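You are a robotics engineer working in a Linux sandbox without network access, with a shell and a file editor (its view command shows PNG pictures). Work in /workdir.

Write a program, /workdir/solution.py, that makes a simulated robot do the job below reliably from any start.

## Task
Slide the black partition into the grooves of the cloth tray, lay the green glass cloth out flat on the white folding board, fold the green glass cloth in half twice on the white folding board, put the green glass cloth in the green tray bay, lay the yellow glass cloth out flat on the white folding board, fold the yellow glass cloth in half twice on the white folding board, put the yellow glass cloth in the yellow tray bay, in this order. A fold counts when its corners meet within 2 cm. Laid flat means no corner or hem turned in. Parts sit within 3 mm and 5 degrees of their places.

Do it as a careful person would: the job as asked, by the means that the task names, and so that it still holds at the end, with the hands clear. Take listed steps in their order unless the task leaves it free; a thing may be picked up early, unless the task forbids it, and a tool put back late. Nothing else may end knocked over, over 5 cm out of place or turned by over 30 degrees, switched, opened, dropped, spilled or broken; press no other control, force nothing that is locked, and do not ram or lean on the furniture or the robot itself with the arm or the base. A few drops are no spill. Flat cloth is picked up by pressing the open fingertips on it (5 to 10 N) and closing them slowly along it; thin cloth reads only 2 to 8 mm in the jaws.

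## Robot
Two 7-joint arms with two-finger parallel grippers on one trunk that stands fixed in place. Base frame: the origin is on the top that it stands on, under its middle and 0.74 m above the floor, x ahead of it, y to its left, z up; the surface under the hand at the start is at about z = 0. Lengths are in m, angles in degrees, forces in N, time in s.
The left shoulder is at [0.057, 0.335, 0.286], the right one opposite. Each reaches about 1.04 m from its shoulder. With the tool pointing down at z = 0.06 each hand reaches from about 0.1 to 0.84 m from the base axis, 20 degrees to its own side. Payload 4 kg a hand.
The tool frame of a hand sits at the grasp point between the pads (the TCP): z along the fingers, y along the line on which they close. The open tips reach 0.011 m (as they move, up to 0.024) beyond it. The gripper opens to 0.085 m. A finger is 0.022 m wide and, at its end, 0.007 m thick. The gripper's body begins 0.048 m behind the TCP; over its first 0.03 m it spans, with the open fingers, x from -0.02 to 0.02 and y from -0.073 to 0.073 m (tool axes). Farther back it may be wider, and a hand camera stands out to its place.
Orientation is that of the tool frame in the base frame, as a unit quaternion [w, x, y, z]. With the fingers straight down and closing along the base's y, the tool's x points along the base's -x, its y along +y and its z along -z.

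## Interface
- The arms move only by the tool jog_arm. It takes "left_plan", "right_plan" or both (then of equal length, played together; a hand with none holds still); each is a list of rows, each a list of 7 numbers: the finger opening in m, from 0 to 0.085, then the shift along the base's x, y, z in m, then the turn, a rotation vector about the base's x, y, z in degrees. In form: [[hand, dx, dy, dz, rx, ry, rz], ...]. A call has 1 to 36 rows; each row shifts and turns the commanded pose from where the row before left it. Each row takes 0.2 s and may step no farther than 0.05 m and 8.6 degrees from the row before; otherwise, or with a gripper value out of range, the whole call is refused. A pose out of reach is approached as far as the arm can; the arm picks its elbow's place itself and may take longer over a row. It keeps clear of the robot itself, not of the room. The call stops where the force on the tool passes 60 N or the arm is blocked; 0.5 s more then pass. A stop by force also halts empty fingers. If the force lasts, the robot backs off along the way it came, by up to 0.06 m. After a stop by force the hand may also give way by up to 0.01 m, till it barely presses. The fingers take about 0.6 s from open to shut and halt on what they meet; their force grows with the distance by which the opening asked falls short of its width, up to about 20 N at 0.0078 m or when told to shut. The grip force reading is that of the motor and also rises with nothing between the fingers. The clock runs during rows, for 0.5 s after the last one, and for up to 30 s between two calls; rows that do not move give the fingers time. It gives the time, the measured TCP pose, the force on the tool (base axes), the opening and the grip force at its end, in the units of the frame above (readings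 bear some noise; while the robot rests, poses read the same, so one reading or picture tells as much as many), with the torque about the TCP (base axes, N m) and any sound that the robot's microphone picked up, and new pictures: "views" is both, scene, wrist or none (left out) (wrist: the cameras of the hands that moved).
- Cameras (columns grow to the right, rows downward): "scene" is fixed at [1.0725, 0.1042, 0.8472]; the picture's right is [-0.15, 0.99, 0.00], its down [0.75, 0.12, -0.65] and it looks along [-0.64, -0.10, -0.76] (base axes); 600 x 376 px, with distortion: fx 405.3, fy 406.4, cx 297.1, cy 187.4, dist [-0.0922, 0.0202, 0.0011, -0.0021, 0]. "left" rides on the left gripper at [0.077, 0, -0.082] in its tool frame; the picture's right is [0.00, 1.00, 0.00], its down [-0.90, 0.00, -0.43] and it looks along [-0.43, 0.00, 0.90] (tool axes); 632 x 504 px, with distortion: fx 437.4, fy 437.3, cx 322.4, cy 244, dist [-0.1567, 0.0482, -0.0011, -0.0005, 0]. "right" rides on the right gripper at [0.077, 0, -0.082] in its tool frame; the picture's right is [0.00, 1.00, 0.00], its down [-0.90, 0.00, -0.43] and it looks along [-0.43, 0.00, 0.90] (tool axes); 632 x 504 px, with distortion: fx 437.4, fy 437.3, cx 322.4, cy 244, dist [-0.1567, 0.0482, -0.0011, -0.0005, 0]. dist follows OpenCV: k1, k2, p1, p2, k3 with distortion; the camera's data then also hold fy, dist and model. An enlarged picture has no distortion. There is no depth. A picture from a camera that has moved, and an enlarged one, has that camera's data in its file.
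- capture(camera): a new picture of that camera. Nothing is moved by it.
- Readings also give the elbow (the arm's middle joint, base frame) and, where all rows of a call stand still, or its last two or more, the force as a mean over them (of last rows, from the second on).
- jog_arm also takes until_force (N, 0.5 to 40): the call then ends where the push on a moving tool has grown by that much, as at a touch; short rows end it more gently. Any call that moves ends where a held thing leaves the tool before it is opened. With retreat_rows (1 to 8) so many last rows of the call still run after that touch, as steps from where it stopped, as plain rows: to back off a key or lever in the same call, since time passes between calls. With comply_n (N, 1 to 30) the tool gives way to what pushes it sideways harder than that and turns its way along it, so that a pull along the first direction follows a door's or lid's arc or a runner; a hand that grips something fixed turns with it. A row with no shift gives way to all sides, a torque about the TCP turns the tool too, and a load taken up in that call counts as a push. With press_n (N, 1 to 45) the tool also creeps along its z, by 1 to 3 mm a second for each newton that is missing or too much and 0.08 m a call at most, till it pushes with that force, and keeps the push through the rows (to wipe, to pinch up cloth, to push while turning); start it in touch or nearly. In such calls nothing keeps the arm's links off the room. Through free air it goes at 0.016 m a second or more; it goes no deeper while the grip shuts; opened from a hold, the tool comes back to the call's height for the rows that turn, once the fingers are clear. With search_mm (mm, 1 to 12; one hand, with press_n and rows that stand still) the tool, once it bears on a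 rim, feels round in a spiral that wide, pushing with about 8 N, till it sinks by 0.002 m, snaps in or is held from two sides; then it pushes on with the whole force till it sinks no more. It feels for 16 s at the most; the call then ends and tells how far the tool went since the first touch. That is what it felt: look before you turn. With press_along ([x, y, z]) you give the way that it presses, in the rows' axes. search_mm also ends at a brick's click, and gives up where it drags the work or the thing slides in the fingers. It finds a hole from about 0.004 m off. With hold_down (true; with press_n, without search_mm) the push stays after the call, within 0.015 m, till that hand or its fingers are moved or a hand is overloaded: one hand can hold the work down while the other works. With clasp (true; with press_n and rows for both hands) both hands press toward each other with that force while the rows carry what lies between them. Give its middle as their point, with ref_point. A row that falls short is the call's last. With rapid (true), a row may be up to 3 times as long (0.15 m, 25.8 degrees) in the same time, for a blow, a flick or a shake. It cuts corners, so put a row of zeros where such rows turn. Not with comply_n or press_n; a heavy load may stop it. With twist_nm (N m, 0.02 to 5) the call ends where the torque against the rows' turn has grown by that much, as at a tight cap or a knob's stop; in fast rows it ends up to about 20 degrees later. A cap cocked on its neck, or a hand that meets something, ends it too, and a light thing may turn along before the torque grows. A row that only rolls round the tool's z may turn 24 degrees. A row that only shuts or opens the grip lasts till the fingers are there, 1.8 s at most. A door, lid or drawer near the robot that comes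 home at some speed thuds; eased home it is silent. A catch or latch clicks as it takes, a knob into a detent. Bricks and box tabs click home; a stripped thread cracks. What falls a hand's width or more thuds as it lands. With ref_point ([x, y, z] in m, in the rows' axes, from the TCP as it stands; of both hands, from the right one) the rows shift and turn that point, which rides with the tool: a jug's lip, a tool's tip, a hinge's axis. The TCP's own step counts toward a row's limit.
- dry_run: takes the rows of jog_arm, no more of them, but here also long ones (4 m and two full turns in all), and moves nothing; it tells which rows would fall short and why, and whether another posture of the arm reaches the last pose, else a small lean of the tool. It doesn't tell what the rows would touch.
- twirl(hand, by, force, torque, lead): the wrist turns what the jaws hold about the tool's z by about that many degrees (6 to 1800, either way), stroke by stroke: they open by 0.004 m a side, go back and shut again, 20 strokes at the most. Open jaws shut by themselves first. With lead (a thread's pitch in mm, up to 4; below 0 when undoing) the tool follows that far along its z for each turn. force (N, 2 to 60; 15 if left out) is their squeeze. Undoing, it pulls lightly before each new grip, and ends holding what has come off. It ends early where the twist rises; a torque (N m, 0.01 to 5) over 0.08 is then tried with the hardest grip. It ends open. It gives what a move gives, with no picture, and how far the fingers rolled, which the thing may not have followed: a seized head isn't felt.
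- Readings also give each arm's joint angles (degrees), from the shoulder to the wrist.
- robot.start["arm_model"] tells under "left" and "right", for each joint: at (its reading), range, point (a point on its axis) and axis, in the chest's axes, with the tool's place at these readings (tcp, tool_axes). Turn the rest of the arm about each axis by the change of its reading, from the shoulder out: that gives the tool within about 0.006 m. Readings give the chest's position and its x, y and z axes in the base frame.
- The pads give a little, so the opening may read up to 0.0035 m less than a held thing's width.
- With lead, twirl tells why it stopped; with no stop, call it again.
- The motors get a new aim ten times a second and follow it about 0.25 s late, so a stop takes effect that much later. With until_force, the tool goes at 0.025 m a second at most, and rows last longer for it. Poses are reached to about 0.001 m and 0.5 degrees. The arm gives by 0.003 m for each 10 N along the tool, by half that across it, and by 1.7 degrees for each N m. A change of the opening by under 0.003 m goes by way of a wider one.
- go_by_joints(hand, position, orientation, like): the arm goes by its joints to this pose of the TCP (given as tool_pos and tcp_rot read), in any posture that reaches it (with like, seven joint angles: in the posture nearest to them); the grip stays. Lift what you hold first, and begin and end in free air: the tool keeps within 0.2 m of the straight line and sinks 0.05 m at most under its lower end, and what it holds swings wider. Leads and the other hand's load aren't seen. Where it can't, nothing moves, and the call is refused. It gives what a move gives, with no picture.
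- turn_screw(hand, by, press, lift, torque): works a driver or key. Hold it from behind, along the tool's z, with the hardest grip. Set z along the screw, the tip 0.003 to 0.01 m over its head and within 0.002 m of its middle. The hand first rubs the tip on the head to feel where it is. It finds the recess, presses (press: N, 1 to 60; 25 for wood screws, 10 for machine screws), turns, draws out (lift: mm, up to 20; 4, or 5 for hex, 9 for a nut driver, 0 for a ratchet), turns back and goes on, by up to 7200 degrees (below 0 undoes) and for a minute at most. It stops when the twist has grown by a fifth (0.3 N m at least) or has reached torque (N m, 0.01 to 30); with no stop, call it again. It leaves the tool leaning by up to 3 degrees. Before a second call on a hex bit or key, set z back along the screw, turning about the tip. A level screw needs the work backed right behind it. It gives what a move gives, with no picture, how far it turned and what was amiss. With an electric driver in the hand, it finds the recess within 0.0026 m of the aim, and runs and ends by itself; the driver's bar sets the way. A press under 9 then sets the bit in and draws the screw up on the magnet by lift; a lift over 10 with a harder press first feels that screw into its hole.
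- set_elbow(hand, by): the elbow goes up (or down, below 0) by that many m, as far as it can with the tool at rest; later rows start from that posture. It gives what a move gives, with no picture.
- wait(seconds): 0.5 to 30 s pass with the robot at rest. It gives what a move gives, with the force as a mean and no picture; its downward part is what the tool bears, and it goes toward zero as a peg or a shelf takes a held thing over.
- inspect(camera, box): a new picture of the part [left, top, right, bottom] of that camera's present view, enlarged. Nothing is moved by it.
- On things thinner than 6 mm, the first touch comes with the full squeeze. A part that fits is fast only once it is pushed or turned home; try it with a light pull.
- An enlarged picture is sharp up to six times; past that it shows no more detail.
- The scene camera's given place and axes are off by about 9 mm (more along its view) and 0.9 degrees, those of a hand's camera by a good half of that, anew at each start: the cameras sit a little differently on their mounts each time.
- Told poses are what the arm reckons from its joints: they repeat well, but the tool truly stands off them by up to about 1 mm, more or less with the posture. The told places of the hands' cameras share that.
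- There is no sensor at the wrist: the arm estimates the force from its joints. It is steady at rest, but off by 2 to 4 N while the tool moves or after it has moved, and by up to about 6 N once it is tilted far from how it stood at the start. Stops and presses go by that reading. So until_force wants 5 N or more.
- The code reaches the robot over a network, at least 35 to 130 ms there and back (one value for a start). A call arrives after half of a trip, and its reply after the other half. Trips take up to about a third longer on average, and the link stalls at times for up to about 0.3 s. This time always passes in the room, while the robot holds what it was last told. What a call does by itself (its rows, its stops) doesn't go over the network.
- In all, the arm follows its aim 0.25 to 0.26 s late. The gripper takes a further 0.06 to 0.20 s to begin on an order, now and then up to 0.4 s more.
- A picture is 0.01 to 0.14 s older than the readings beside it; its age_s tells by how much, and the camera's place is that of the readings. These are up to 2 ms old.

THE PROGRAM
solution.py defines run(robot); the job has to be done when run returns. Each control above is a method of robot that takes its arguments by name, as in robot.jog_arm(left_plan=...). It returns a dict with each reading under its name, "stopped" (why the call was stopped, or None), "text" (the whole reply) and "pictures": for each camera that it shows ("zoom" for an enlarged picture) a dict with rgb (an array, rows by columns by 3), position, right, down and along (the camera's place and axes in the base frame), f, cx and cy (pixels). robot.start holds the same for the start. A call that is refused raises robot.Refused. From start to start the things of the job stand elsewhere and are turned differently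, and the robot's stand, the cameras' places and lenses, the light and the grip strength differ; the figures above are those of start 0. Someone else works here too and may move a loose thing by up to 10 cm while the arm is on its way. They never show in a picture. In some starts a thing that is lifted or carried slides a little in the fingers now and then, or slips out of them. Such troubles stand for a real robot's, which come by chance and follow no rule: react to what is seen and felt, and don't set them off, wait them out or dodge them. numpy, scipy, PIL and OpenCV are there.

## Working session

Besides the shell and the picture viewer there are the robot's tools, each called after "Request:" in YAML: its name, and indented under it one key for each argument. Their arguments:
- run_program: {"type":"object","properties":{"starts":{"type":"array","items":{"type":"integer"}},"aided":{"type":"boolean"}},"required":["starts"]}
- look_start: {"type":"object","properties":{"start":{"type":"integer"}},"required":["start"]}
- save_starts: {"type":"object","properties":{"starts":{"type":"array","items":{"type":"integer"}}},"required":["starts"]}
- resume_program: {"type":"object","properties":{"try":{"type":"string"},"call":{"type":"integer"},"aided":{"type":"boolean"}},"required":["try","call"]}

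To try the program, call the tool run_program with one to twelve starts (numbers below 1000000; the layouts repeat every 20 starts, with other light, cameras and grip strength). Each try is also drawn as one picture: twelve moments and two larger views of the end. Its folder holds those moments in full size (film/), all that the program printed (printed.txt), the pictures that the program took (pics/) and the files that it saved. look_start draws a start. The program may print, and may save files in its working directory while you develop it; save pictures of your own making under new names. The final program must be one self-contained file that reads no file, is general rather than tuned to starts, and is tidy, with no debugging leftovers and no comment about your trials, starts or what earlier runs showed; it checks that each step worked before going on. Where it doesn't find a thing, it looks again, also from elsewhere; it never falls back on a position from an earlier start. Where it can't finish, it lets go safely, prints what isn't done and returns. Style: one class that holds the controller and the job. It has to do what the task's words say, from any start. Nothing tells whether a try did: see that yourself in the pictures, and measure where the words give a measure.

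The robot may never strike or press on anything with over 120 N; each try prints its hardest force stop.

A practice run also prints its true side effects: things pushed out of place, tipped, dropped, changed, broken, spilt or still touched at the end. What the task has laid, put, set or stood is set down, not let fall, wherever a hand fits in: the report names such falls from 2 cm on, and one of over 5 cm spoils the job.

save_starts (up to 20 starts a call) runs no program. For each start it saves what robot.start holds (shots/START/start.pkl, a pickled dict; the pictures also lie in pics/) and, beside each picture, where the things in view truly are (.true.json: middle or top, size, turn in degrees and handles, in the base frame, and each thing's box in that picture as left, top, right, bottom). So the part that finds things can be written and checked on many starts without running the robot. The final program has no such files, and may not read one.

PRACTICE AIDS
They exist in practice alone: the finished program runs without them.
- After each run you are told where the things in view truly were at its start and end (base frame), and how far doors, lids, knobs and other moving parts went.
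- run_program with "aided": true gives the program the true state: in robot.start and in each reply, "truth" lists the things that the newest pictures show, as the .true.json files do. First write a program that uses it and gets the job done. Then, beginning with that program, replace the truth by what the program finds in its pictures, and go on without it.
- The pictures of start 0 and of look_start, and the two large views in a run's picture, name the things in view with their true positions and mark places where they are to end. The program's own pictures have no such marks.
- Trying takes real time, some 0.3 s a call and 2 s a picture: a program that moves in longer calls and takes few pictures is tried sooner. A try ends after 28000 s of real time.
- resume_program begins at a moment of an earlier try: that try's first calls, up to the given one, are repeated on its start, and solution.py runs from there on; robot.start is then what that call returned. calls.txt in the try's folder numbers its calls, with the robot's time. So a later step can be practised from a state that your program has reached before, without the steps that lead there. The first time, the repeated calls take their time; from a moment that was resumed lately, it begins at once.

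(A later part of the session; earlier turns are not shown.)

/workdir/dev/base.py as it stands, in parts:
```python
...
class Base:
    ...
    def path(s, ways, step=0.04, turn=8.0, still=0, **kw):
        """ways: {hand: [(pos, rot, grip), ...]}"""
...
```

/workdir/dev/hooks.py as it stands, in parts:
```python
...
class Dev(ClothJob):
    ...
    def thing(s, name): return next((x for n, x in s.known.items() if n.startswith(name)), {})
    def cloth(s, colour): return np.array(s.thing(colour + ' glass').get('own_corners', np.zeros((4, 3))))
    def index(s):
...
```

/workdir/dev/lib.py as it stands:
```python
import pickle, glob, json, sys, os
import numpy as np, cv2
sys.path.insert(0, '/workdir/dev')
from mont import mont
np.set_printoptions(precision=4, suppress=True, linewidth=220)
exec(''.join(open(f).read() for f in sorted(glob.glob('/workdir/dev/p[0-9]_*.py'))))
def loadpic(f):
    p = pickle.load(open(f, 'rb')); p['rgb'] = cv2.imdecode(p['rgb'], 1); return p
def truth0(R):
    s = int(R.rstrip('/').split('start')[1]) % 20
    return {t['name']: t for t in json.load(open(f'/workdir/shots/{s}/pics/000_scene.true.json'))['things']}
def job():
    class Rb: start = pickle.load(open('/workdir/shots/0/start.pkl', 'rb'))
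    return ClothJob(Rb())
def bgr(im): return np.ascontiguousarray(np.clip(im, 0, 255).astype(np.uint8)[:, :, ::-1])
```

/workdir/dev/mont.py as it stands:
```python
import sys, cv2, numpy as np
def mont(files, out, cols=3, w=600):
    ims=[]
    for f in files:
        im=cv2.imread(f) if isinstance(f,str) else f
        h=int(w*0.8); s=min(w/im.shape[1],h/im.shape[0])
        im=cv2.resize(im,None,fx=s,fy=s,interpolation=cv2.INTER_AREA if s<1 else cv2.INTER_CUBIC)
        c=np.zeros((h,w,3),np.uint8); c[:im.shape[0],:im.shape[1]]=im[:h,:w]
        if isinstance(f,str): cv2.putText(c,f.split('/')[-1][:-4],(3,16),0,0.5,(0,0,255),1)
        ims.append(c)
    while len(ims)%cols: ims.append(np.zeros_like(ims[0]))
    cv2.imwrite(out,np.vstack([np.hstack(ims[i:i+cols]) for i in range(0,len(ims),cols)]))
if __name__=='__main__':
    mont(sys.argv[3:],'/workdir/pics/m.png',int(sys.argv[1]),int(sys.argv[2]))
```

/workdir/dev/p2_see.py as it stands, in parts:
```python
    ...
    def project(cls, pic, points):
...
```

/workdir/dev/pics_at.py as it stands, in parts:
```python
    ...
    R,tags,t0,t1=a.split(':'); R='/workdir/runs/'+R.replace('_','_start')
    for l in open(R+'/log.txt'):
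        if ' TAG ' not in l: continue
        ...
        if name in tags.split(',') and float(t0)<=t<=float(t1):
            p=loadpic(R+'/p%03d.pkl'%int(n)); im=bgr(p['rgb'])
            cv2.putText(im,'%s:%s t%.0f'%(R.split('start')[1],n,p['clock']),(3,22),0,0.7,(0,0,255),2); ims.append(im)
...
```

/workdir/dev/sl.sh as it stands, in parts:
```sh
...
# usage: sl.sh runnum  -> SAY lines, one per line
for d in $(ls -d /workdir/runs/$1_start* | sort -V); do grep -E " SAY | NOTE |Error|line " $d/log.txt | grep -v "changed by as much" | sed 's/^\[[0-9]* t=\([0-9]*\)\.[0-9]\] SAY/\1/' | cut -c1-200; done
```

View /workdir/pics/m.png

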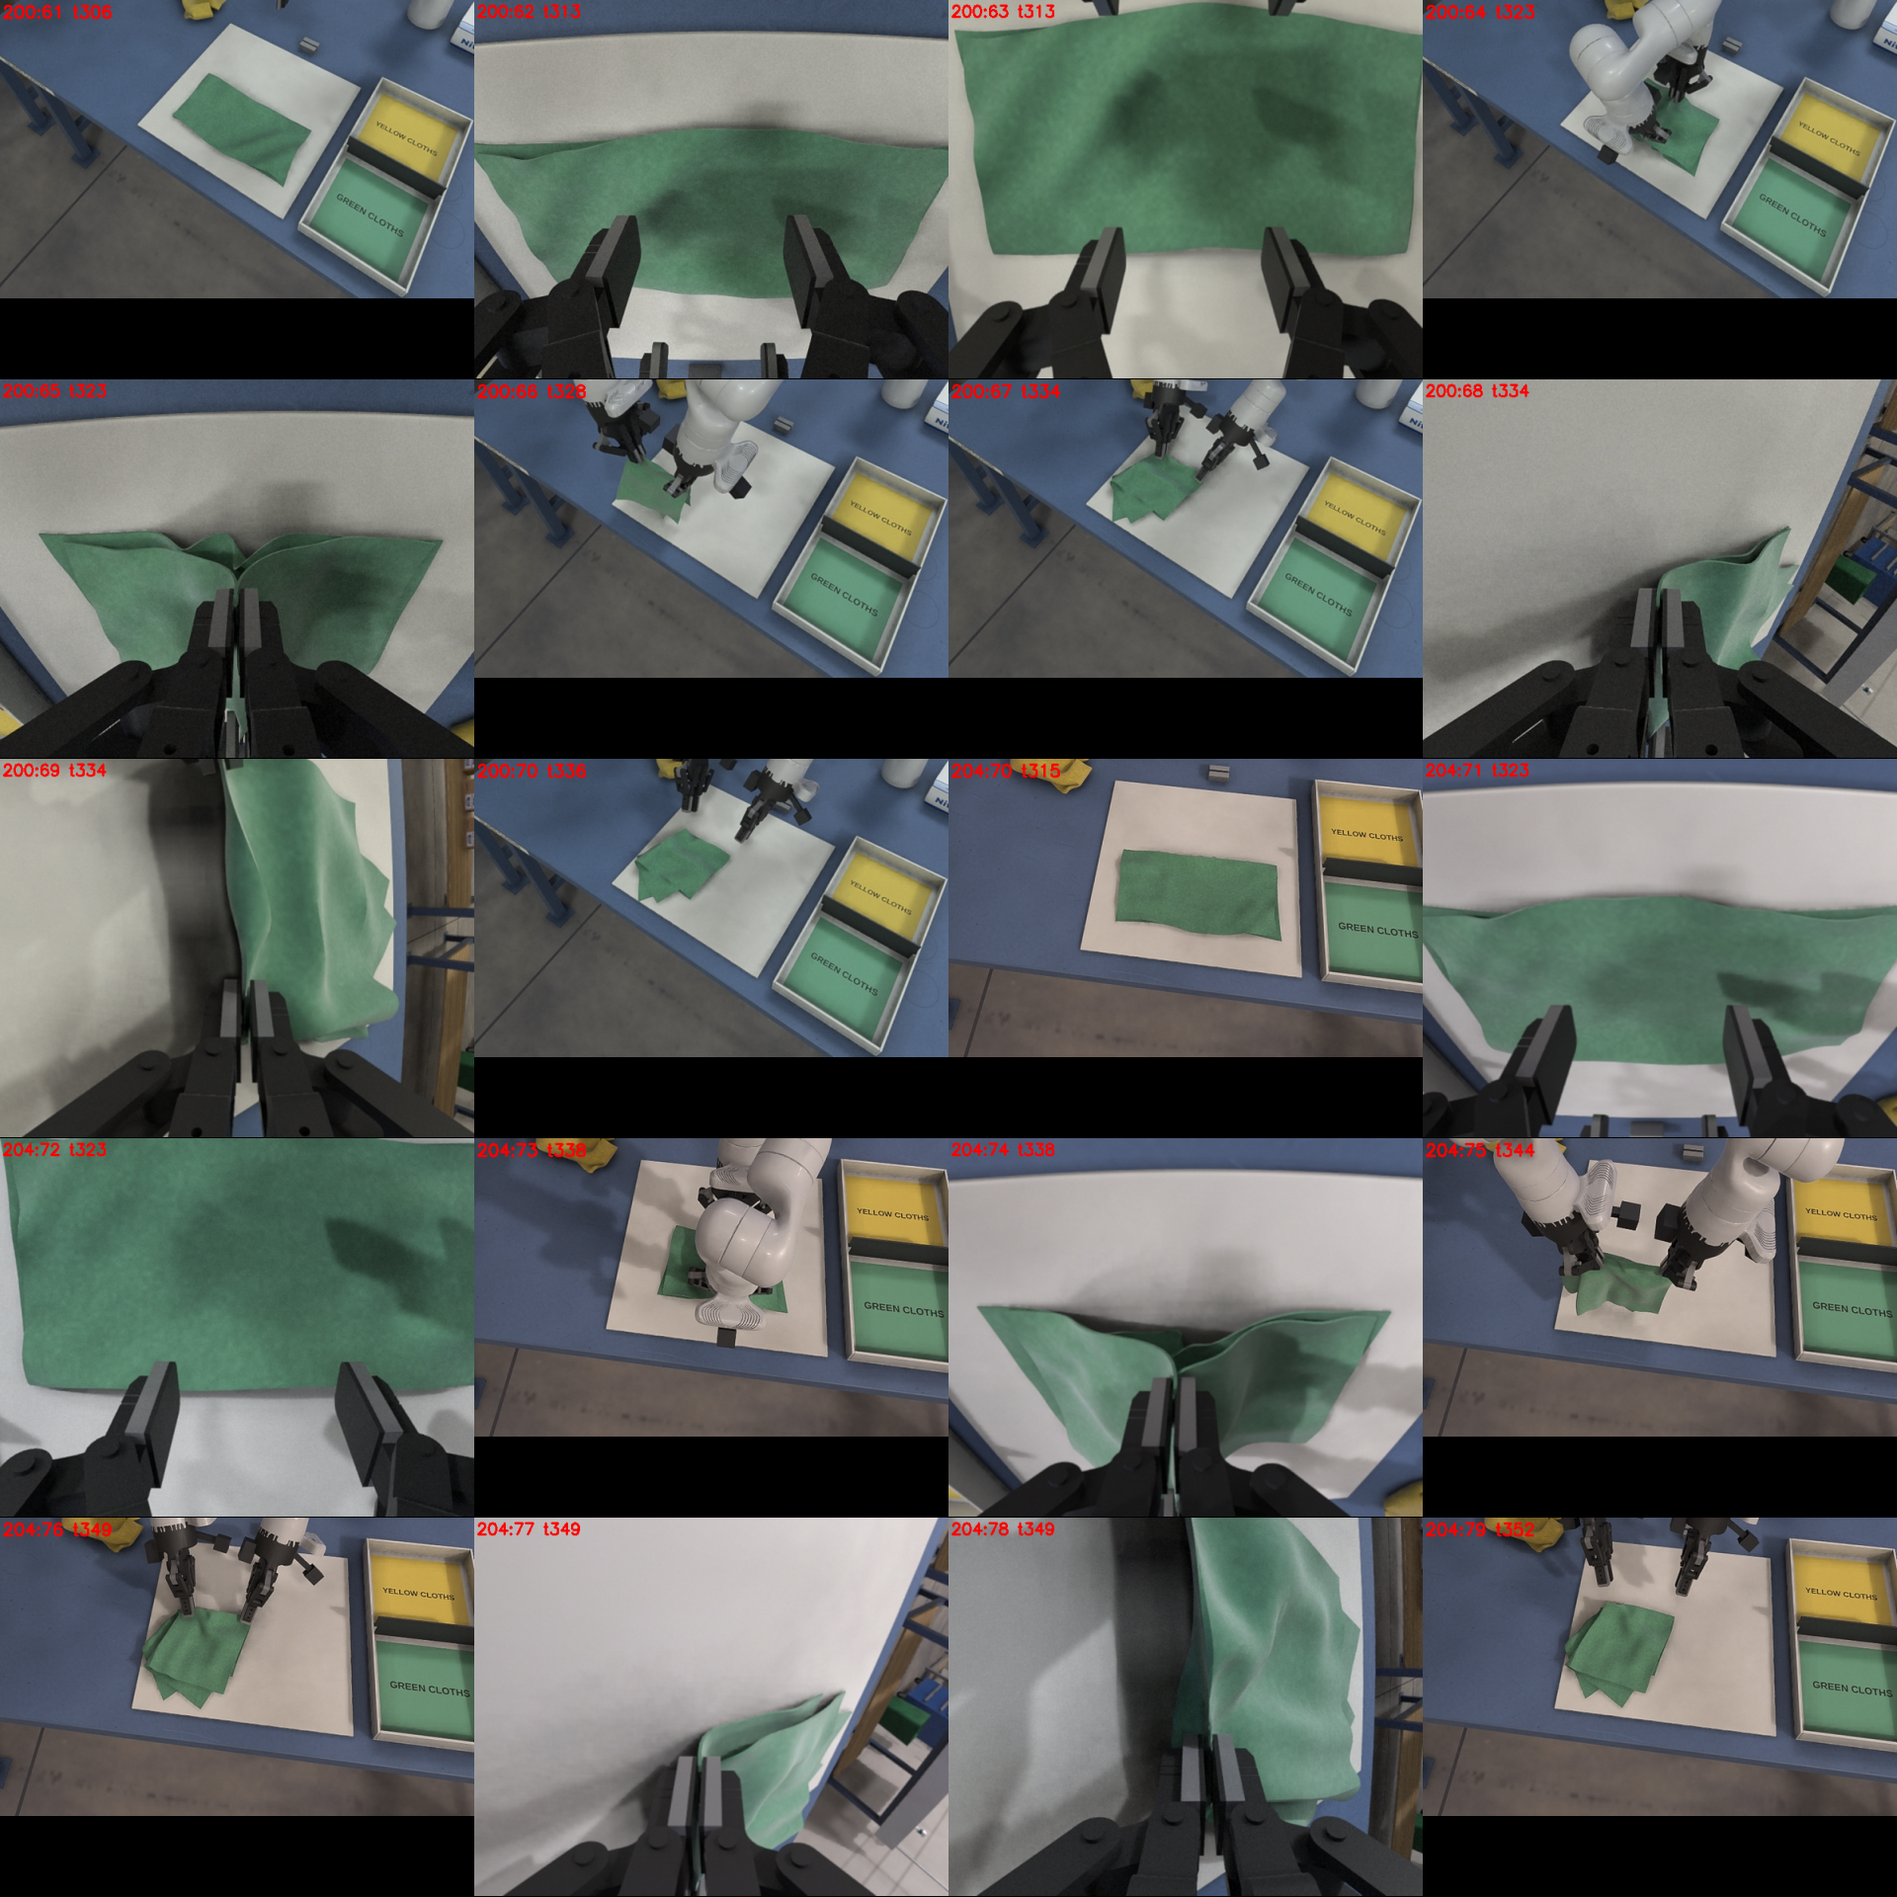

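```bash
cd /workdir/dev; for d in $(ls -d /workdir/runs/048_start* | sort -V); do echo "== ${d##*start}"; grep -E " SAY " $d/log.txt | sed 's/^\[[0-9]* t=//; s/\] SAY//' | awk '/ fold2 \[/{on=1} on{print} /on wall/{on=0} /lay |tail/{on=0}' | grep -v "^[0-9.]* [gy] 0" | grep -v "P fold2\|P bay" | cut -c1-130 | head -24; done; python3 - <<'E'
import sys; sys.path.insert(0,'/workdir/dev')
from lib import *
ims=[]
for R in sorted(glob.glob('/workdir/runs/048_start*')):
    for l in open(R+'/log.txt'):
        if ' TAG close' in l:
            p=loadpic(R+'/p%03d.pkl'%int(l.split()[-1])); J=job(); im=bgr(p['rgb'])
            for t in p['truth']:
                if 'own_corners' in t:
                    for k,q in enumerate(J.project(p,t['own_corners'])): cv2.circle(im,tuple(int(v) for v in q),3,(255,0,255),1); cv2.putText(im,str(k),(int(q[0])+5,int(q[1])),0,0.4,(255,0,255),1)
            im=im[20:300,130:510].copy(); cv2.putText(im,R[-3:],(3,22),0,0.7,(0,0,255),2); ims.append(im)
mont(ims,'/workdir/pics/m.png',3,600)
E
```

```text
== 129
== 200
== 201
679.9 fold2 [145 146] max 17 [[-5, -1, -3], [5, -6, -2], [4, 1, 2], [-6, 7, 2]]
695.0 round [139 149] max 17 [[-1, 4, -3], [-5, -7, -2], [2, -4, 2], [6, 5, 2]]
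695.0 P round 0:(141 -27 6) 1:(137 -38 7) 2:(144 -35 11) 3:(148 -26 11) |
705.6 pinch l3.5
705.6 P scooped 0:(145 -20 6) 1:(139 -35 6) 2:(146 -32 10) 3:(150 -21 11) | l(77 71 26)o3.5
710.3 P laid 0:(158 259 6) 1:(151 251 7) 2:(148 252 11) 3:(152 270 9) | l(78 363 16)o3.5
714.5 bay  max 18 [[6, 1, -2], [-1, -7, -2], [0, 11, 0], [-5, -6, 2]]
714.5 on wall False
== 202
497.5 fold2 [152 165] max 24 [[-2, -10, -1], [4, 3, -1], [-6, 14, -1], [2, -9, 1]]
512.6 round [152 161] max 24 [[-9, 1, -1], [4, -5, -1], [15, 4, 0], [-8, -2, 1]]
512.6 P round 0:(121 -32 6) 1:(122 -35 8) 2:(134 -38 6) 3:(145 -29 7) |
528.3 pinch l3.6
528.3 P scooped 0:(124 -22 6) 1:(121 -28 7) 2:(130 -29 6) 3:(140 -20 9) | l(82 76 27)o3.6
533.0 P laid 0:(124 246 5) 1:(117 244 6) 2:(116 243 7) 3:(122 247 9) | l(80 362 18)o4.0
537.5 bay  max 9 [[4, 1, -2], [-3, -1, -1], [-4, -2, 0], [2, 2, 2]]
537.5 on wall False
802.3 fold2 [138 142] max 25 [[-14, 9, -1], [6, -4, -1], [4, -8, 1], [4, 1, 3]]
802.3 CAP
== 203
== 204
589.9 fold2 [143 148] max 16 [[-2, -8, -3], [4, 0, -2], [-9, 6, 1], [6, 1, 2]]
606.3 round [144 146] max 16 [[-7, 2, -3], [0, -4, -2], [5, 9, 1], [1, -6, 3]]
606.3 P round 0:(147 -43 12) 1:(151 -28 10) 2:(139 -35 6) 3:(146 -41 7) |
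618.2 pinch l2.0
626.9 round [146 152] max 26 [[-6, 3, -2], [10, 12, -1], [-1, -5, -1], [-1, -11, 4]]
626.9 P round 0:(127 -57 12) 1:(138 -34 7) 2:(122 -43 6) 3:(127 -51 7) |
638.8 pinch l2.0
647.3 round [151 166] max 49 [[-6, -11, -2], [-5, 6, -2], [16, 24, -1], [-6, -18, 4]]
647.3 P round 0:(118 -76 12) 1:(140 -33 7) 2:(119 -52 6) 3:(118 -69 6) |
663.2 pinch l2.9
671.5 round [151 166] max 51 [[-5, -12, -1], [-5, 5, -1], [15, 27, 0], [-5, -20, 3]]
671.5 P round 0:(118 -93 11) 1:(138 -46 7) 2:(118 -68 6) 3:(118 -85 6) |
683.4 pinch l2.0
691.8 round [151 172] max 62 [[20, 33, -1], [-5, 2, -1], [-7, -14, -1], [-8, -22, 4]]
691.8 P round 0:(100 -133 11) 1:(128 -78 6) 2:(103 -109 6) 3:(101 -125 6) |
703.3 pinch l2.0
724.9 pinch r1.6
735.4 join [  51 -104]
749.9 pinch l3.2
749.9 lay -1
== 205
481.4 fold2 [143 148] max 13 [[-5, 5, -2], [3, 0, 0], [3, -5, 1], [-1, -1, 2]]
496.7 round [141 148] max 14 [[5, 6, -2], [-1, -3, 0], [-5, -4, 1], [-1, 1, 2]]
496.7 P round 0:(151 -28 6) 1:(145 -36 8) 2:(141 -37 9) 3:(145 -33 10) |
508.3 pinch l3.2
508.3 P scooped 0:(162 -16 7) 1:(158 -32 7) 2:(152 -35 7) 3:(154 -21 11) | l(82 69 24)o3.2
513.1 P laid 0:(156 264 6) 1:(152 250 7) 2:(137 247 6) 3:(147 271 9) | l(79 363 17)o3.2
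517.6 bay  max 26 [[8, 6, -1], [-11, -11, -1], [4, -8, 0], [-1, 13, 2]]
517.6 on wall False
== 206
== 207
773.4 fold2 [141 149] max 19 [[7, -1, -2], [-6, 10, 0], [0, -8, 0], [1, -2, 2]]
788.6 round [141 144] max 20 [[0, -7, -2], [10, 7, -1], [-8, -1, 0], [-1, -1, 4]]
788.6 P round 0:(154 -23 8) 1:(144 -37 7) 2:(136 -31 9) 3:(143 -31 13) |
800.3 pinch l3.6
800.3 P scooped 0:(139 -35 8) 1:(127 -45 8) 2:(122 -31 10) 3:(132 -31 12) | l(80 65 24)o3.6
805.8 P laid 0:(146 259 10) 1:(134 253 9) 2:(129 265 10) 3:(135 265 12) | l(79 361 16)o3.6
807.1 CAP
== 208
798.5 fold2 [144 149] max 23 [[-7, 2, -1], [3, -1, -1], [4, -11, 0], [0, 11, 3]]
803.3 CAP
== 211
263.5 fold2 [144 147] max 15 [[-4, -2, -1], [1, 8, 1], [7, 1, 1], [-4, -7, 1]]
279.6 round [146 147] max 13 [[-1, 4, -1], [6, 1, 1], [2, -7, 1], [-6, 3, 1]]
279.6 P round 0:(155 -28 8) 1:(150 -35 8) 2:(142 -26 8) 3:(147 -25 6) |
295.1 pinch l4.0
295.1 P scooped 0:(149 -22 9) 1:(129 -48 8) 2:(122 -40 7) 3:(128 -38 6) | l(78 65 27)o4.0
300.3 P laid 0:(152 278 17) 1:(123 243 5) 2:(106 236 7) 3:(114 239 5) | l(81 363 17)o3.6
305.0 bay  max 57 [[27, 25, 0], [-1, -6, 0], [-9, -8, 0], [-17, -11, 2]]
305.0 on wall False
644.2 fold2 [142 150] max 23 [[-4, 7, -7], [2, 8, -5], [1, -12, 5], [0, -4, 6]]
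660.3 round [147 148] max 23 [[7, 4, -7], [8, -2, -5], [-12, -2, 5], [-4, 0, 8]]
660.3 P round 0:(-20 -31 21) 1:(-9 -27 6) 2:(-8 -33 8) 3:(-28 -33 18) |
676.3 pinch l3.6
676.3 P scooped 0:(-11 -16 22) 1:(-5 -27 6) 2:(-4 -35 8) 3:(-20 -20 20) | l(-82 63 29)o3.6
681.4 P laid 0:(-33 275 17) 1:(-30 256 5) 2:(-30 247 8) 3:(-46 269 19) | l(-108 363 16)o3.6
686.9 bay  max 29 [[5, -5, -7], [5, -14, -4], [2, 13, 4], [-11, 7, 7]]
686.9 on wall False
== 216
```

View /workdir/pics/m.png

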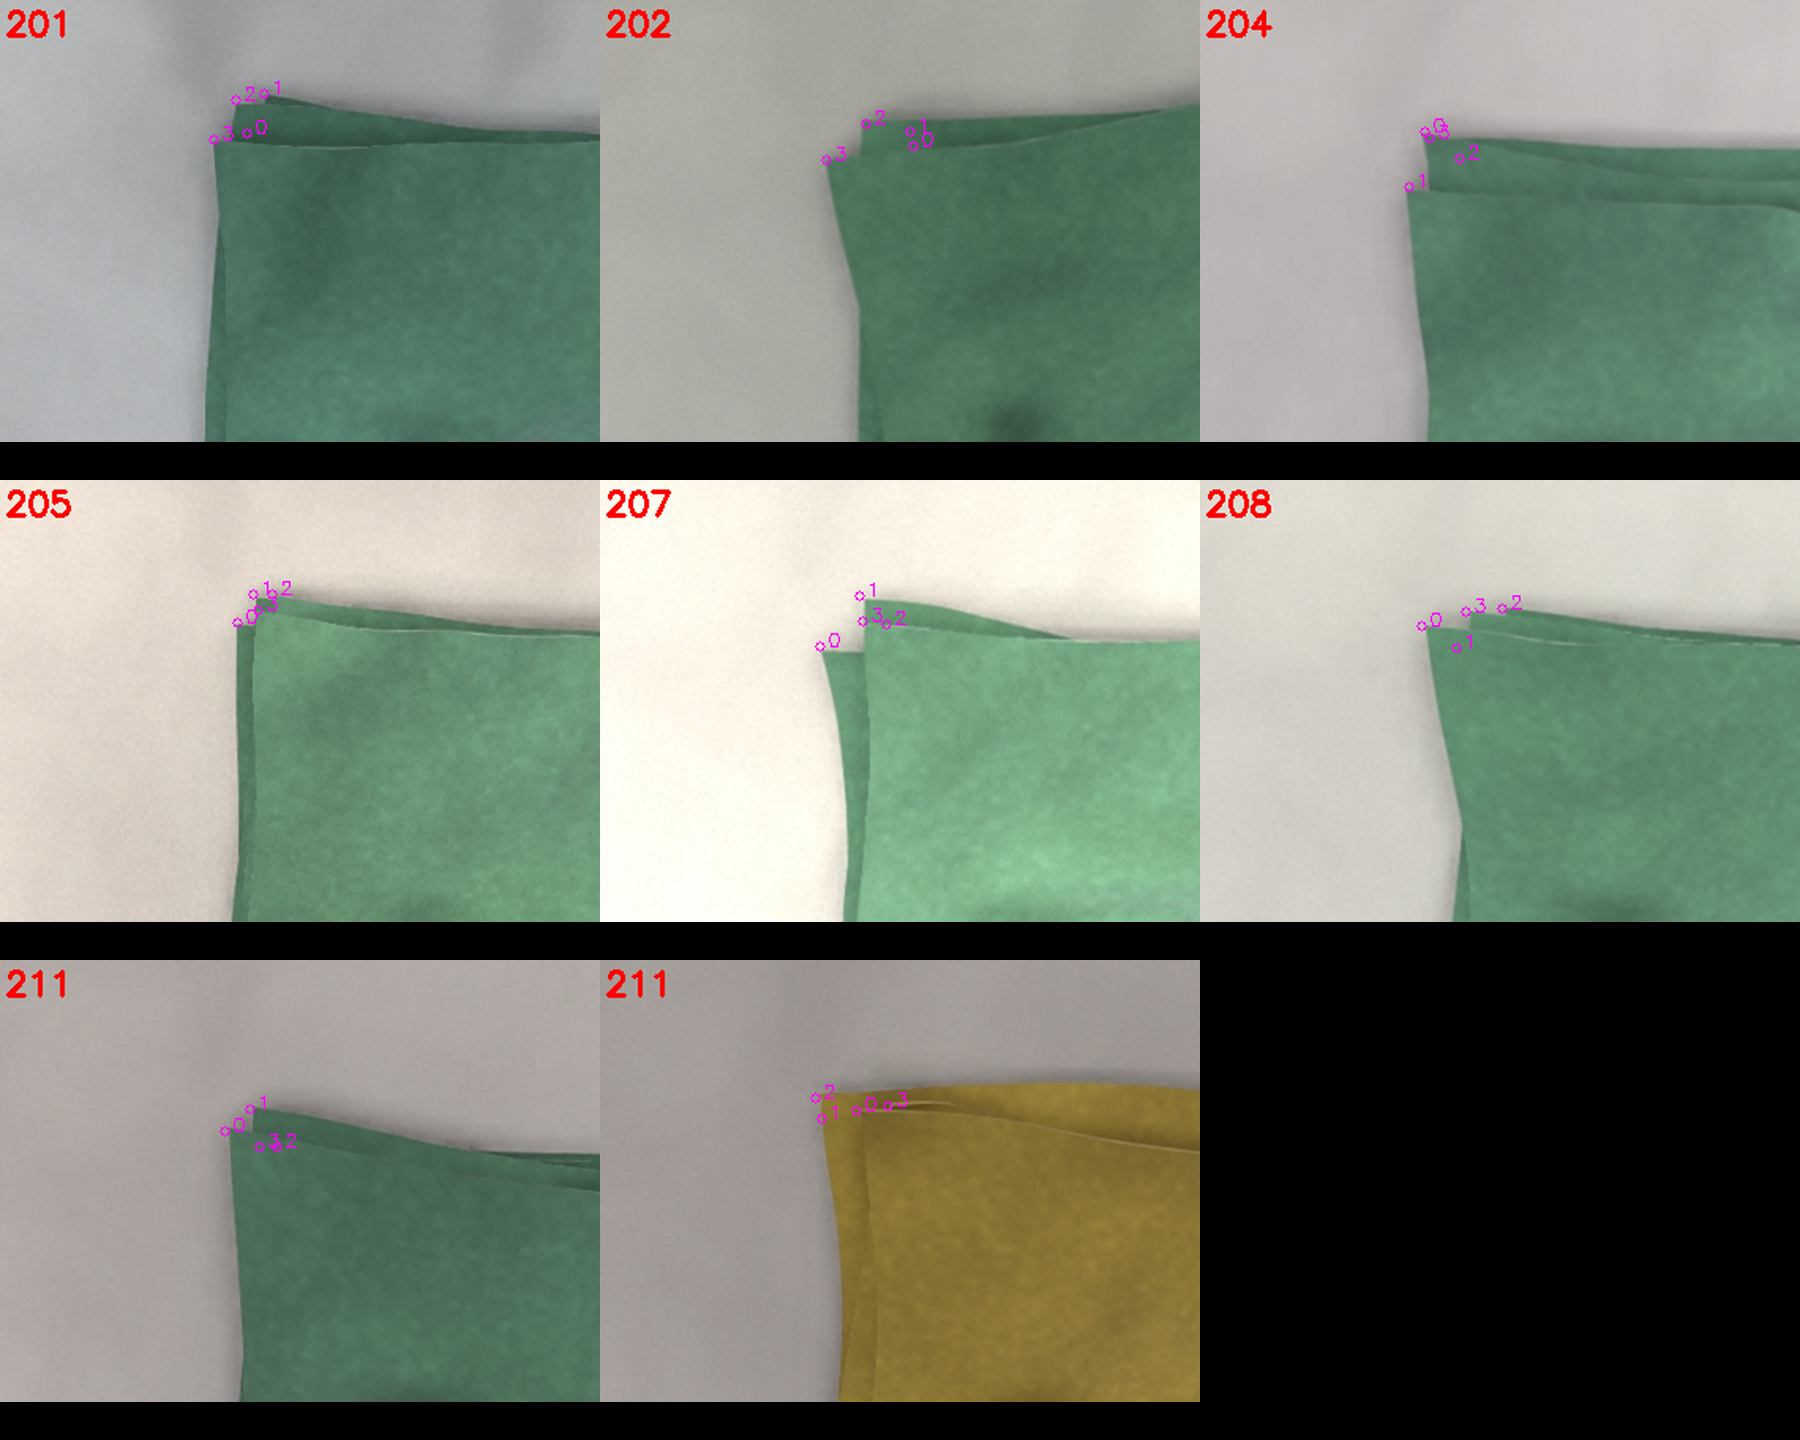

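```bash
cd /workdir/dev; cat r8.py resume_state.py rb.sh show.sh; ls ../runs | tail -22; grep -E " SAY " ../runs/047*/log.txt | cut -c1-170; sed -n '135,200p' ../runs/047*/calls.txt | cut -c1-110
```

```text
class V(Dev):
    colour = 'yellow'; slacks = (0.0, 0.03)
def body(s):
    seen = s.fold_up('yellow', 0.02)
    s.closely(seen, 1)
    s.say('stored', s.store(seen))
def run(robot):
    s = resumed(robot, V); s.cap = 480; guarded(s, body)
def resumed(robot, cls=None):
    robot.start.setdefault('arm_model', {'left': {'point': [[0.06, 0.33, -0.1283], [0.0574, 0.3347, 0.0], [0.1523, 0.3936, 0.1784], [0.2476, 0.4419, 0.3598], [0.401, 0.316, 0.2959], [0.4802, 0.2543, 0.2619], [0.4801, 0.2544, 0.0945]]}, 'right': {'point': [[0.06, -0.33, -0.1283], [0.0596, -0.3354, 0.0], [0.1301, -0.3476, 0.198], [0.1976, -0.3484, 0.3973], [0.3523, -0.2191, 0.3441], [0.4326, -0.1558, 0.3163], [0.4327, -0.1557, 0.1488]]}})
    robot.start['pictures'] = robot.capture(camera='scene')['pictures']
    s = (cls or Dev)(robot); s.mount = {h: np.array(v) for h, v in {'left': [0.003225861719089489, 0.0011895971689189853, 0.008824508130366823, -0.001500686749846192, -0.0009256982896733956, -0.0012087497397882201], 'scene': [-0.015053080471259375, -0.001553392639462759, -0.010317039166928199, -0.007805660352424945, 0.009803423103055226, -0.0005306022307257514], 'right': [-0.002841645102253734, -0.003659928651876768, 0.005964606124718655, -0.0052816149462752635, 0.0011593268000008742, 0.006564422585783302]}.items()}; s.board = np.array([0.48461785893763243, 0.10410171665192706, -0.0036154507160217854]); s.tray = np.array([0.46964684051294314, 0.41444477216541936, -0.11479032416253637])
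    s.stand = np.array([0.26933104918090467, 0.12951390078682162, -0.12915165422079827]); s.edge = 0.213; s.overseen = True; s.cap = 1e9; s.log('edge', s.edge)
    for h in HANDS:
        if s.grip[h] < 0.012: s.grip[h] = 0.0
    return s
#!/bin/bash
cd /workdir; cat dev/p[0-9]_*.py dev/hooks.py dev/resume_state.py dev/$1.py > solution.py; python3 -m py_compile solution.py; date
#!/bin/bash
cd /workdir/dev; date; R=$(ls /workdir/runs | tail -1); grep -E "SAY|NOTE|STRAI|Error|line " /workdir/runs/$R/log.txt | cut -c1-200; python3 tags2.py ${1:-6} ${2:-330} hung,look ${3:-0} 9999 $R
038_start130
038_start131
040_start130
041_start130
042_start130
043_start130
044_start130
045_start130
046_start130
047_start130
048_start129
048_start200
048_start201
048_start202
048_start203
048_start204
048_start205
048_start206
048_start207
048_start208
048_start211
048_start216
[6 t=231.8] SAY y 0.99/1.0 [271 276 271 275] [2 1 1 3] [0.7 1.  1.  1. ] in [-4, -5, -4, -1]
[8 t=231.8] SAY P flat 0:(149 -132 6) 1:(134 144 7) 2:(-148 137 6) 3:(-128 -135 6) |
[8 t=231.8] SAY diag -15.5
[50 t=243.1] SAY y 0.93/0.98 [272 272 267 272] [2 4 1 6] [0.6 0.9 0.9 0.8] in [-5, -4, -3, -2]
[52 t=243.1] SAY P square 0:(146 -121 6) 1:(142 155 8) 2:(-135 133 6) 3:(-126 -133 7) |
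[52 t=243.1] SAY line [6.4 8. ] 91.0
[104 t=255.4] SAY pinch l2.4 r2.4
[114 t=256.6] SAY P ridge 0:(114 -126 6) 1:(105 154 7) 2:(-99 143 6) 3:(-83 -130 6) | l(4 137 56)o2.4 r(8 -108 55)o2.4
[116 t=256.6] SAY mis l [ 0.4 -7.1]
[118 t=256.6] SAY mis r [8.8 1.3]
[138 t=259.7] SAY P turned 0:(125 -146 42) 1:(122 132 43) 2:(121 131 41) 3:(115 -138 50) | l(130 124 165)o2.4 r(131 -124 164)o2.4
[179 t=264.2] SAY P laid 0:(123 -145 10) 1:(119 136 12) 2:(123 133 8) 3:(114 -143 6) | l(-1 123 15)o2.4 r(0 -125 15)o2.4
[194 t=267.4] SAY P released 0:(123 -145 10) 1:(119 136 12) 2:(123 133 7) 3:(115 -143 6) | l(-31 124 68)o22.4 r(-31 -124 67)o22.4
[210 t=275.7] SAY y 0.49/0.53
[211 t=275.7] SAY P fold1 0:(123 -145 10) 1:(119 136 12) 2:(123 133 7) 3:(115 -143 6) |
[280 t=294.4] SAY y 0.49/0.53
[282 t=294.4] SAY P strip 0:(74 -104 10) 1:(162 160 12) 2:(164 156 8) 3:(67 -100 6) |
[282 t=294.4] SAY line [119.6  27. ] -18.7
[348 t=310.7] SAY pinch l4.4 r4.1
[357 t=312.0] SAY P ridge 0:(78 -65 8) 1:(149 122 11) 2:(151 120 7) 3:(71 -61 6) | l(109 31 57)o4.4 r(9 65 56)o4.1
[359 t=312.0] SAY mis l [-2.3  7.4]
[390 t=322.2] SAY y 0.42/0.48
[391 t=322.2] SAY P strip 0:(60 -87 6) 1:(157 155 11) 2:(159 150 7) 3:(62 -69 6) |
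[391 t=322.2] SAY line [109.4  34.2] -22.2
[475 t=341.5] SAY pinch l4.8 r5.3
[485 t=342.7] SAY P ridge 0:(70 -43 7) 1:(134 128 11) 2:(135 126 6) 3:(68 -32 6) | l(105 36 56)o4.8 r(22 69 57)o5.3
[488 t=342.7] SAY mis l [ 9.1 -4.8]
[524 t=347.6] SAY P turned 0:(121 24 56) 1:(87 41 55) 2:(78 39 52) 3:(106 30 60) | l(124 30 165)o4.4 r(52 -16 172)o4.4
[567 t=352.6] SAY P laid 0:(95 -104 6) 1:(63 2 6) 2:(83 -26 16) 3:(71 -107 11) | l(34 -40 21)o4.8 r(-33 -81 24)o4.4
[592 t=357.9] SAY P released 0:(101 -110 6) 1:(63 -1 6) 2:(83 -29 10) 3:(68 -113 6) | l(10 -28 71)o21.6 r(-86 -90 56)o22.4
[609 t=373.0] SAY y 0.21/0.26
[609 t=373.0] SAY ERROR AttributeError("'NoneType' object has no attribute 'ring'")
135 225.2 s jog_arm
136 225.3 s capture
137 230.1 s jog_arm
138 230.2 s capture
139 230.3 s capture
140 231.8 s jog_arm
141 232.0 s capture
142 232.5 s inspect
143 235.2 s jog_arm
144 235.3 s capture
145 235.4 s capture
146 236.7 s jog_arm
147 238.9 s jog_arm
148 239.9 s jog_arm
149 240.0 s capture
150 243.1 s jog_arm
151 243.2 s capture
152 243.9 s inspect
153 246.6 s jog_arm
154 246.7 s capture
155 246.8 s capture
156 248.1 s jog_arm
157 251.8 s jog_arm
158 253.2 s jog_arm
159 254.4 s jog_arm
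160 255.4 s jog_arm
161 256.6 s jog_arm
162 256.7 s inspect
163 256.8 s capture
164 257.0 s capture
165 259.7 s jog_arm
166 259.8 s inspect
167 264.2 s jog_arm
168 264.3 s inspect
169 264.5 s capture
170 264.8 s capture
171 266.2 s jog_arm
172 267.4 s jog_arm
173 267.6 s inspect
174 270.6 s jog_arm
175 275.7 s go_by_joints
176 275.8 s capture
177 276.4 s inspect
178 280.3 s jog_arm
179 280.4 s capture
180 280.6 s capture
181 281.9 s jog_arm
182 283.5 s jog_arm
183 287.3 s jog_arm
184 288.6 s jog_arm
185 292.6 s jog_arm
186 292.7 s capture
187 294.4 s jog_arm
188 294.5 s capture
189 295.0 s inspect
190 302.0 s jog_arm
191 302.1 s capture
192 302.2 s capture
193 303.5 s jog_arm
194 307.6 s jog_arm
195 308.4 s jog_arm
196 309.4 s jog_arm
197 310.7 s jog_arm
198 312.0 s jog_arm
199 312.1 s inspect
200 312.2 s capture
```

```bash
cd /workdir/dev; for a in "200 312 323" "204 322 338" "205 430 440" "202 460 472"; do set -- $a; echo == $1; grep -E "jog|NOTE" ../runs/048_start$1/log.txt | awk -v a=$2 -v b=$3 '{t=$2; sub(/t=/,"",t); sub(/\]/,"",t); if (t+0>=a && t+0<=b) print}' | sed "s/, 'j', [^)]*)/)/g; s/^\[[0-9]* t=//; s/'//g" | cut -c1-330; done
```

```text
== 200
313.4]   jog 16 {rapid: True} (l, [0.654, 0.114, 0.083, 179.885, -14.008, 0.129], F, [-0.1, -0.1, 0.6], o, 0.0581, T, [0.09, 0.0, -0.08]) (r, [0.544, 0.115, 0.084, -180.347, 15.871, -0.163], F, [0.6, -0.9, 0.1], o, 0.0584, T, [-0.03, 0.05, -0.04])
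314.8]   jog 3 {} (l, [0.655, 0.114, 0.03, 179.423, -14.007, 0.3], F, [0.2, 0.2, 1.9], o, 0.0581, T, [-0.04, -0.13, 0.03]) (r, [0.545, 0.115, 0.03, -180.347, 15.87, -0.278], F, [1.3, -1.1, -0.2], o, 0.0584, T, [0.03, 0.11, 0.13])
318.9]   jog 9 {press_n: 9.0} (l, [0.655, 0.115, 0.032, 179.308, -13.553, 0.082], F, [0.6, 2.5, 9.1], o, 0.0056, T, [-0.06, -0.1, 0.08]) (r, [0.548, 0.117, 0.033, -180.694, 16.326, 0.131], F, [-0.4, -2.5, 8.4], o, 0.0123, T, [0.29, -0.28, -0.11])
319.6]   jog 1 {} (l, [0.655, 0.114, 0.032, 179.192, -13.78, 0.097], F, [0.3, 1.2, 3.8], o, 0.0056, T, [-0.04, -0.01, 0.03]) (r, [0.547, 0.116, 0.033, -180.81, 16.324, -0.115], F, [0.9, -2.0, 3.4], o, 0.0123, T, [0.27, -0.33, -0.06])
320.6]   jog 1 {} (l, [0.654, 0.114, 0.033, 179.192, -13.781, -0.018], F, [0.5, 0.9, 4.2], o, 0.0024, T, [-0.18, 0.02, 0.07]) (r, [0.547, 0.116, 0.033, -180.347, 16.211, -0.049], F, [0.3, -1.7, 4.4], o, 0.0035, T, [0.18, -0.29, -0.06])
321.5]   jog 2 {} (l, [0.654, 0.115, 0.051, 179.192, -13.78, 0.097], F, [-0.4, 0.7, -1.0], o, 0.0024, T, [-0.03, 0.01, -0.09]) (r, [0.545, 0.115, 0.049, -180.231, 15.871, -0.262], F, [1.3, -2.6, -1.0], o, 0.0035, T, [0.29, -0.18, 0.16])
322.7]   jog 3 {} (l, [0.654, 0.114, 0.08, 179.192, -13.894, 0.098], F, [-0.2, -0.3, 0.4], o, 0.0024, T, [0.03, 0.06, 0.02]) (r, [0.544, 0.115, 0.08, -180.231, 15.871, -0.262], F, [1.6, -1.2, 0.2], o, 0.0035, T, [0.06, 0.07, 0.03])
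== 204
323.3]   jog 16 {rapid: True} (l, [0.645, 0.116, 0.084, 180.347, -16.325, -0.049], F, [-0.7, -0.2, 0.1], o, 0.058, T, [-0.13, -0.1, 0.02]) (r, [0.536, 0.115, 0.084, -179.769, 15.985, -0.083], F, [-1.1, -0.6, 2.0], o, 0.0584, T, [0.03, -0.01, 0.11])
324.9]   jog 3 {} (l, [0.647, 0.115, 0.03, 180.116, -15.871, -0.361], F, [-0.5, 2.4, 0.2], o, 0.058, T, [-0.44, -0.2, 0.19]) (r, [0.537, 0.115, 0.03, -179.769, 16.098, -0.082], F, [0.0, -0.2, 1.3], o, 0.0584, T, [0.07, 0.28, 0.07])
328.6]   jog 9 {press_n: 9.0} (l, [0.648, 0.115, 0.033, 180.0, -15.174, -0.46], F, [-0.6, 2.2, 9.4], o, 0.0068, T, [-0.23, -0.11, 0.11]) (r, [0.54, 0.116, 0.032, -179.884, 16.211, 0.361], F, [0.6, -2.2, 9.5], o, 0.01, T, [0.32, -0.14, 0.16])
329.4]   jog 1 {} (l, [0.647, 0.115, 0.034, 180.0, -15.401, -0.345], F, [-0.8, 1.6, 4.8], o, 0.006, T, [-0.35, -0.2, 0.07]) (r, [0.539, 0.115, 0.032, -179.769, 16.098, 0.148], F, [1.8, -1.3, 5.0], o, 0.01, T, [0.44, -0.01, -0.02])
335.0]   jog 1 {} (l, [0.647, 0.115, 0.034, 180.0, -15.515, -0.345], F, [-1.5, 1.9, 4.8], o, 0.006, T, [-0.25, -0.21, 0.13]) (r, [0.539, 0.115, 0.032, -180.0, 15.985, 0.345], F, [0.9, -1.8, 5.5], o, 0.004, T, [0.07, 0.18, 0.22])
336.3]   jog 3 {} (l, [0.646, 0.114, 0.05, 180.0, -15.515, -0.345], F, [-1.1, 0.5, 0.1], o, 0.0023, T, [-0.15, -0.18, 0.16]) (r, [0.536, 0.115, 0.05, -180.0, 15.742, 0.345], F, [-0.1, -0.9, 0.3], o, 0.004, T, [0.08, 0.11, 0.32])
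337.6]   jog 3 {} (l, [0.646, 0.115, 0.08, 180.0, -15.628, -0.345], F, [-0.6, 1.1, -1.6], o, 0.0023, T, [-0.31, -0.08, 0.18]) (r, [0.537, 0.115, 0.08, -179.769, 15.871, 0.032], F, [-0.1, -1.5, -0.2], o, 0.004, T, [0.19, -0.1, 0.2])
== 205
431.5]   jog 3 {} (l, [0.545, 0.164, 0.03, 179.653, -15.627, 0.507], F, [0.3, 0.3, -2.2], o, 0.058, T, [-0.04, 0.33, 0.04]) (r, [0.432, 0.164, 0.03, -180.925, 15.625, -0.356], F, [-0.2, -1.3, 1.8], o, 0.0583, T, [0.15, -0.1, 0.05])
435.1]   jog 9 {press_n: 9.0} (l, [0.546, 0.162, 0.033, 179.653, -15.06, 0.046], F, [0.4, 0.0, 8.3], o, 0.0103, T, [-0.18, 0.41, 0.05]) (r, [0.436, 0.166, 0.032, -181.041, 15.741, -0.143], F, [0.6, -1.8, 10.6], o, 0.0124, T, [-0.01, -0.11, 0.12])
435.8]   jog 1 {} (l, [0.546, 0.162, 0.034, 179.653, -15.288, 0.046], F, [1.3, -0.4, 2.2], o, 0.0103, T, [-0.17, 0.46, 0.09]) (r, [0.435, 0.165, 0.032, -181.041, 15.74, -0.258], F, [2.4, 0.1, 3.5], o, 0.012, T, [0.05, -0.11, -0.01])
437.3]   jog 1 {} (l, [0.545, 0.162, 0.034, 179.769, -15.06, 0.26], F, [0.0, -1.0, 4.2], o, 0.0048, T, [-0.01, 0.44, 0.07]) (r, [0.436, 0.165, 0.033, -180.694, 15.985, 0.018], F, [1.8, 0.2, 4.7], o, 0.0053, T, [-0.02, -0.15, 0.04])
438.5]   jog 3 {} (l, [0.544, 0.164, 0.05, 179.422, -15.399, 0.422], F, [-2.6, -1.1, -4.6], o, 0.0048, T, [0.09, 0.23, 0.04]) (r, [0.434, 0.163, 0.049, -180.578, 15.741, -0.194], F, [2.6, -0.3, -0.6], o, 0.0048, T, [0.05, -0.15, 0.08])
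439.7]   jog 3 {} (l, [0.544, 0.163, 0.079, 179.422, -15.513, 0.423], F, [-1.1, -0.3, -4.5], o, 0.0048, T, [-0.08, 0.4, 0.05]) (r, [0.434, 0.164, 0.079, -180.579, 15.871, -0.08], F, [1.1, 1.2, 0.0], o, 0.0048, T, [-0.05, -0.23, 0.02])
== 202
463.1]   jog 9 {press_n: 9.0} (l, [0.652, 0.117, 0.033, 180.693, -14.252, 0.259], F, [1.2, -0.6, 8.9], o, 0.0087, T, [0.42, -0.04, -0.16]) (r, [0.541, 0.117, 0.033, -179.537, 15.87, 0.294], F, [0.1, 0.9, 9.2], o, 0.0068, T, [-0.17, -0.55, 0.21])
463.8]   jog 1 {} (l, [0.651, 0.116, 0.033, 180.578, -14.365, 0.272], F, [0.7, -1.1, 4.2], o, 0.008, T, [0.27, 0.02, -0.04]) (r, [0.54, 0.116, 0.033, -179.537, 15.741, 0.178], F, [0.8, 2.0, 4.0], o, 0.0061, T, [-0.15, -0.39, 0.14])
469.4]   jog 1 {} (l, [0.651, 0.116, 0.033, 180.578, -14.251, 0.273], F, [1.3, -0.2, 4.7], o, 0.0047, T, [0.21, 0.21, -0.08]) (r, [0.54, 0.116, 0.033, -179.537, 15.741, 0.178], F, [0.6, 2.1, 4.0], o, 0.0061, T, [-0.18, -0.38, 0.19])
470.4]   jog 2 {} (l, [0.65, 0.116, 0.05, 180.578, -14.365, 0.272], F, [0.8, -3.8, 1.6], o, 0.0047, T, [0.43, -0.15, -0.08]) (r, [0.538, 0.116, 0.05, -179.422, 15.4, 0.193], F, [-1.3, 0.7, -0.9], o, 0.0055, T, [-0.21, -0.64, 0.14])
471.6]   jog 3 {} (l, [0.651, 0.116, 0.081, 180.578, -14.365, 0.272], F, [-0.2, -0.5, 1.1], o, 0.0044, T, [0.06, -0.1, -0.1]) (r, [0.538, 0.116, 0.08, -179.422, 15.4, 0.193], F, [0.1, 0.4, 0.2], o, 0.0055, T, [-0.05, -0.17, 0.17])
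```

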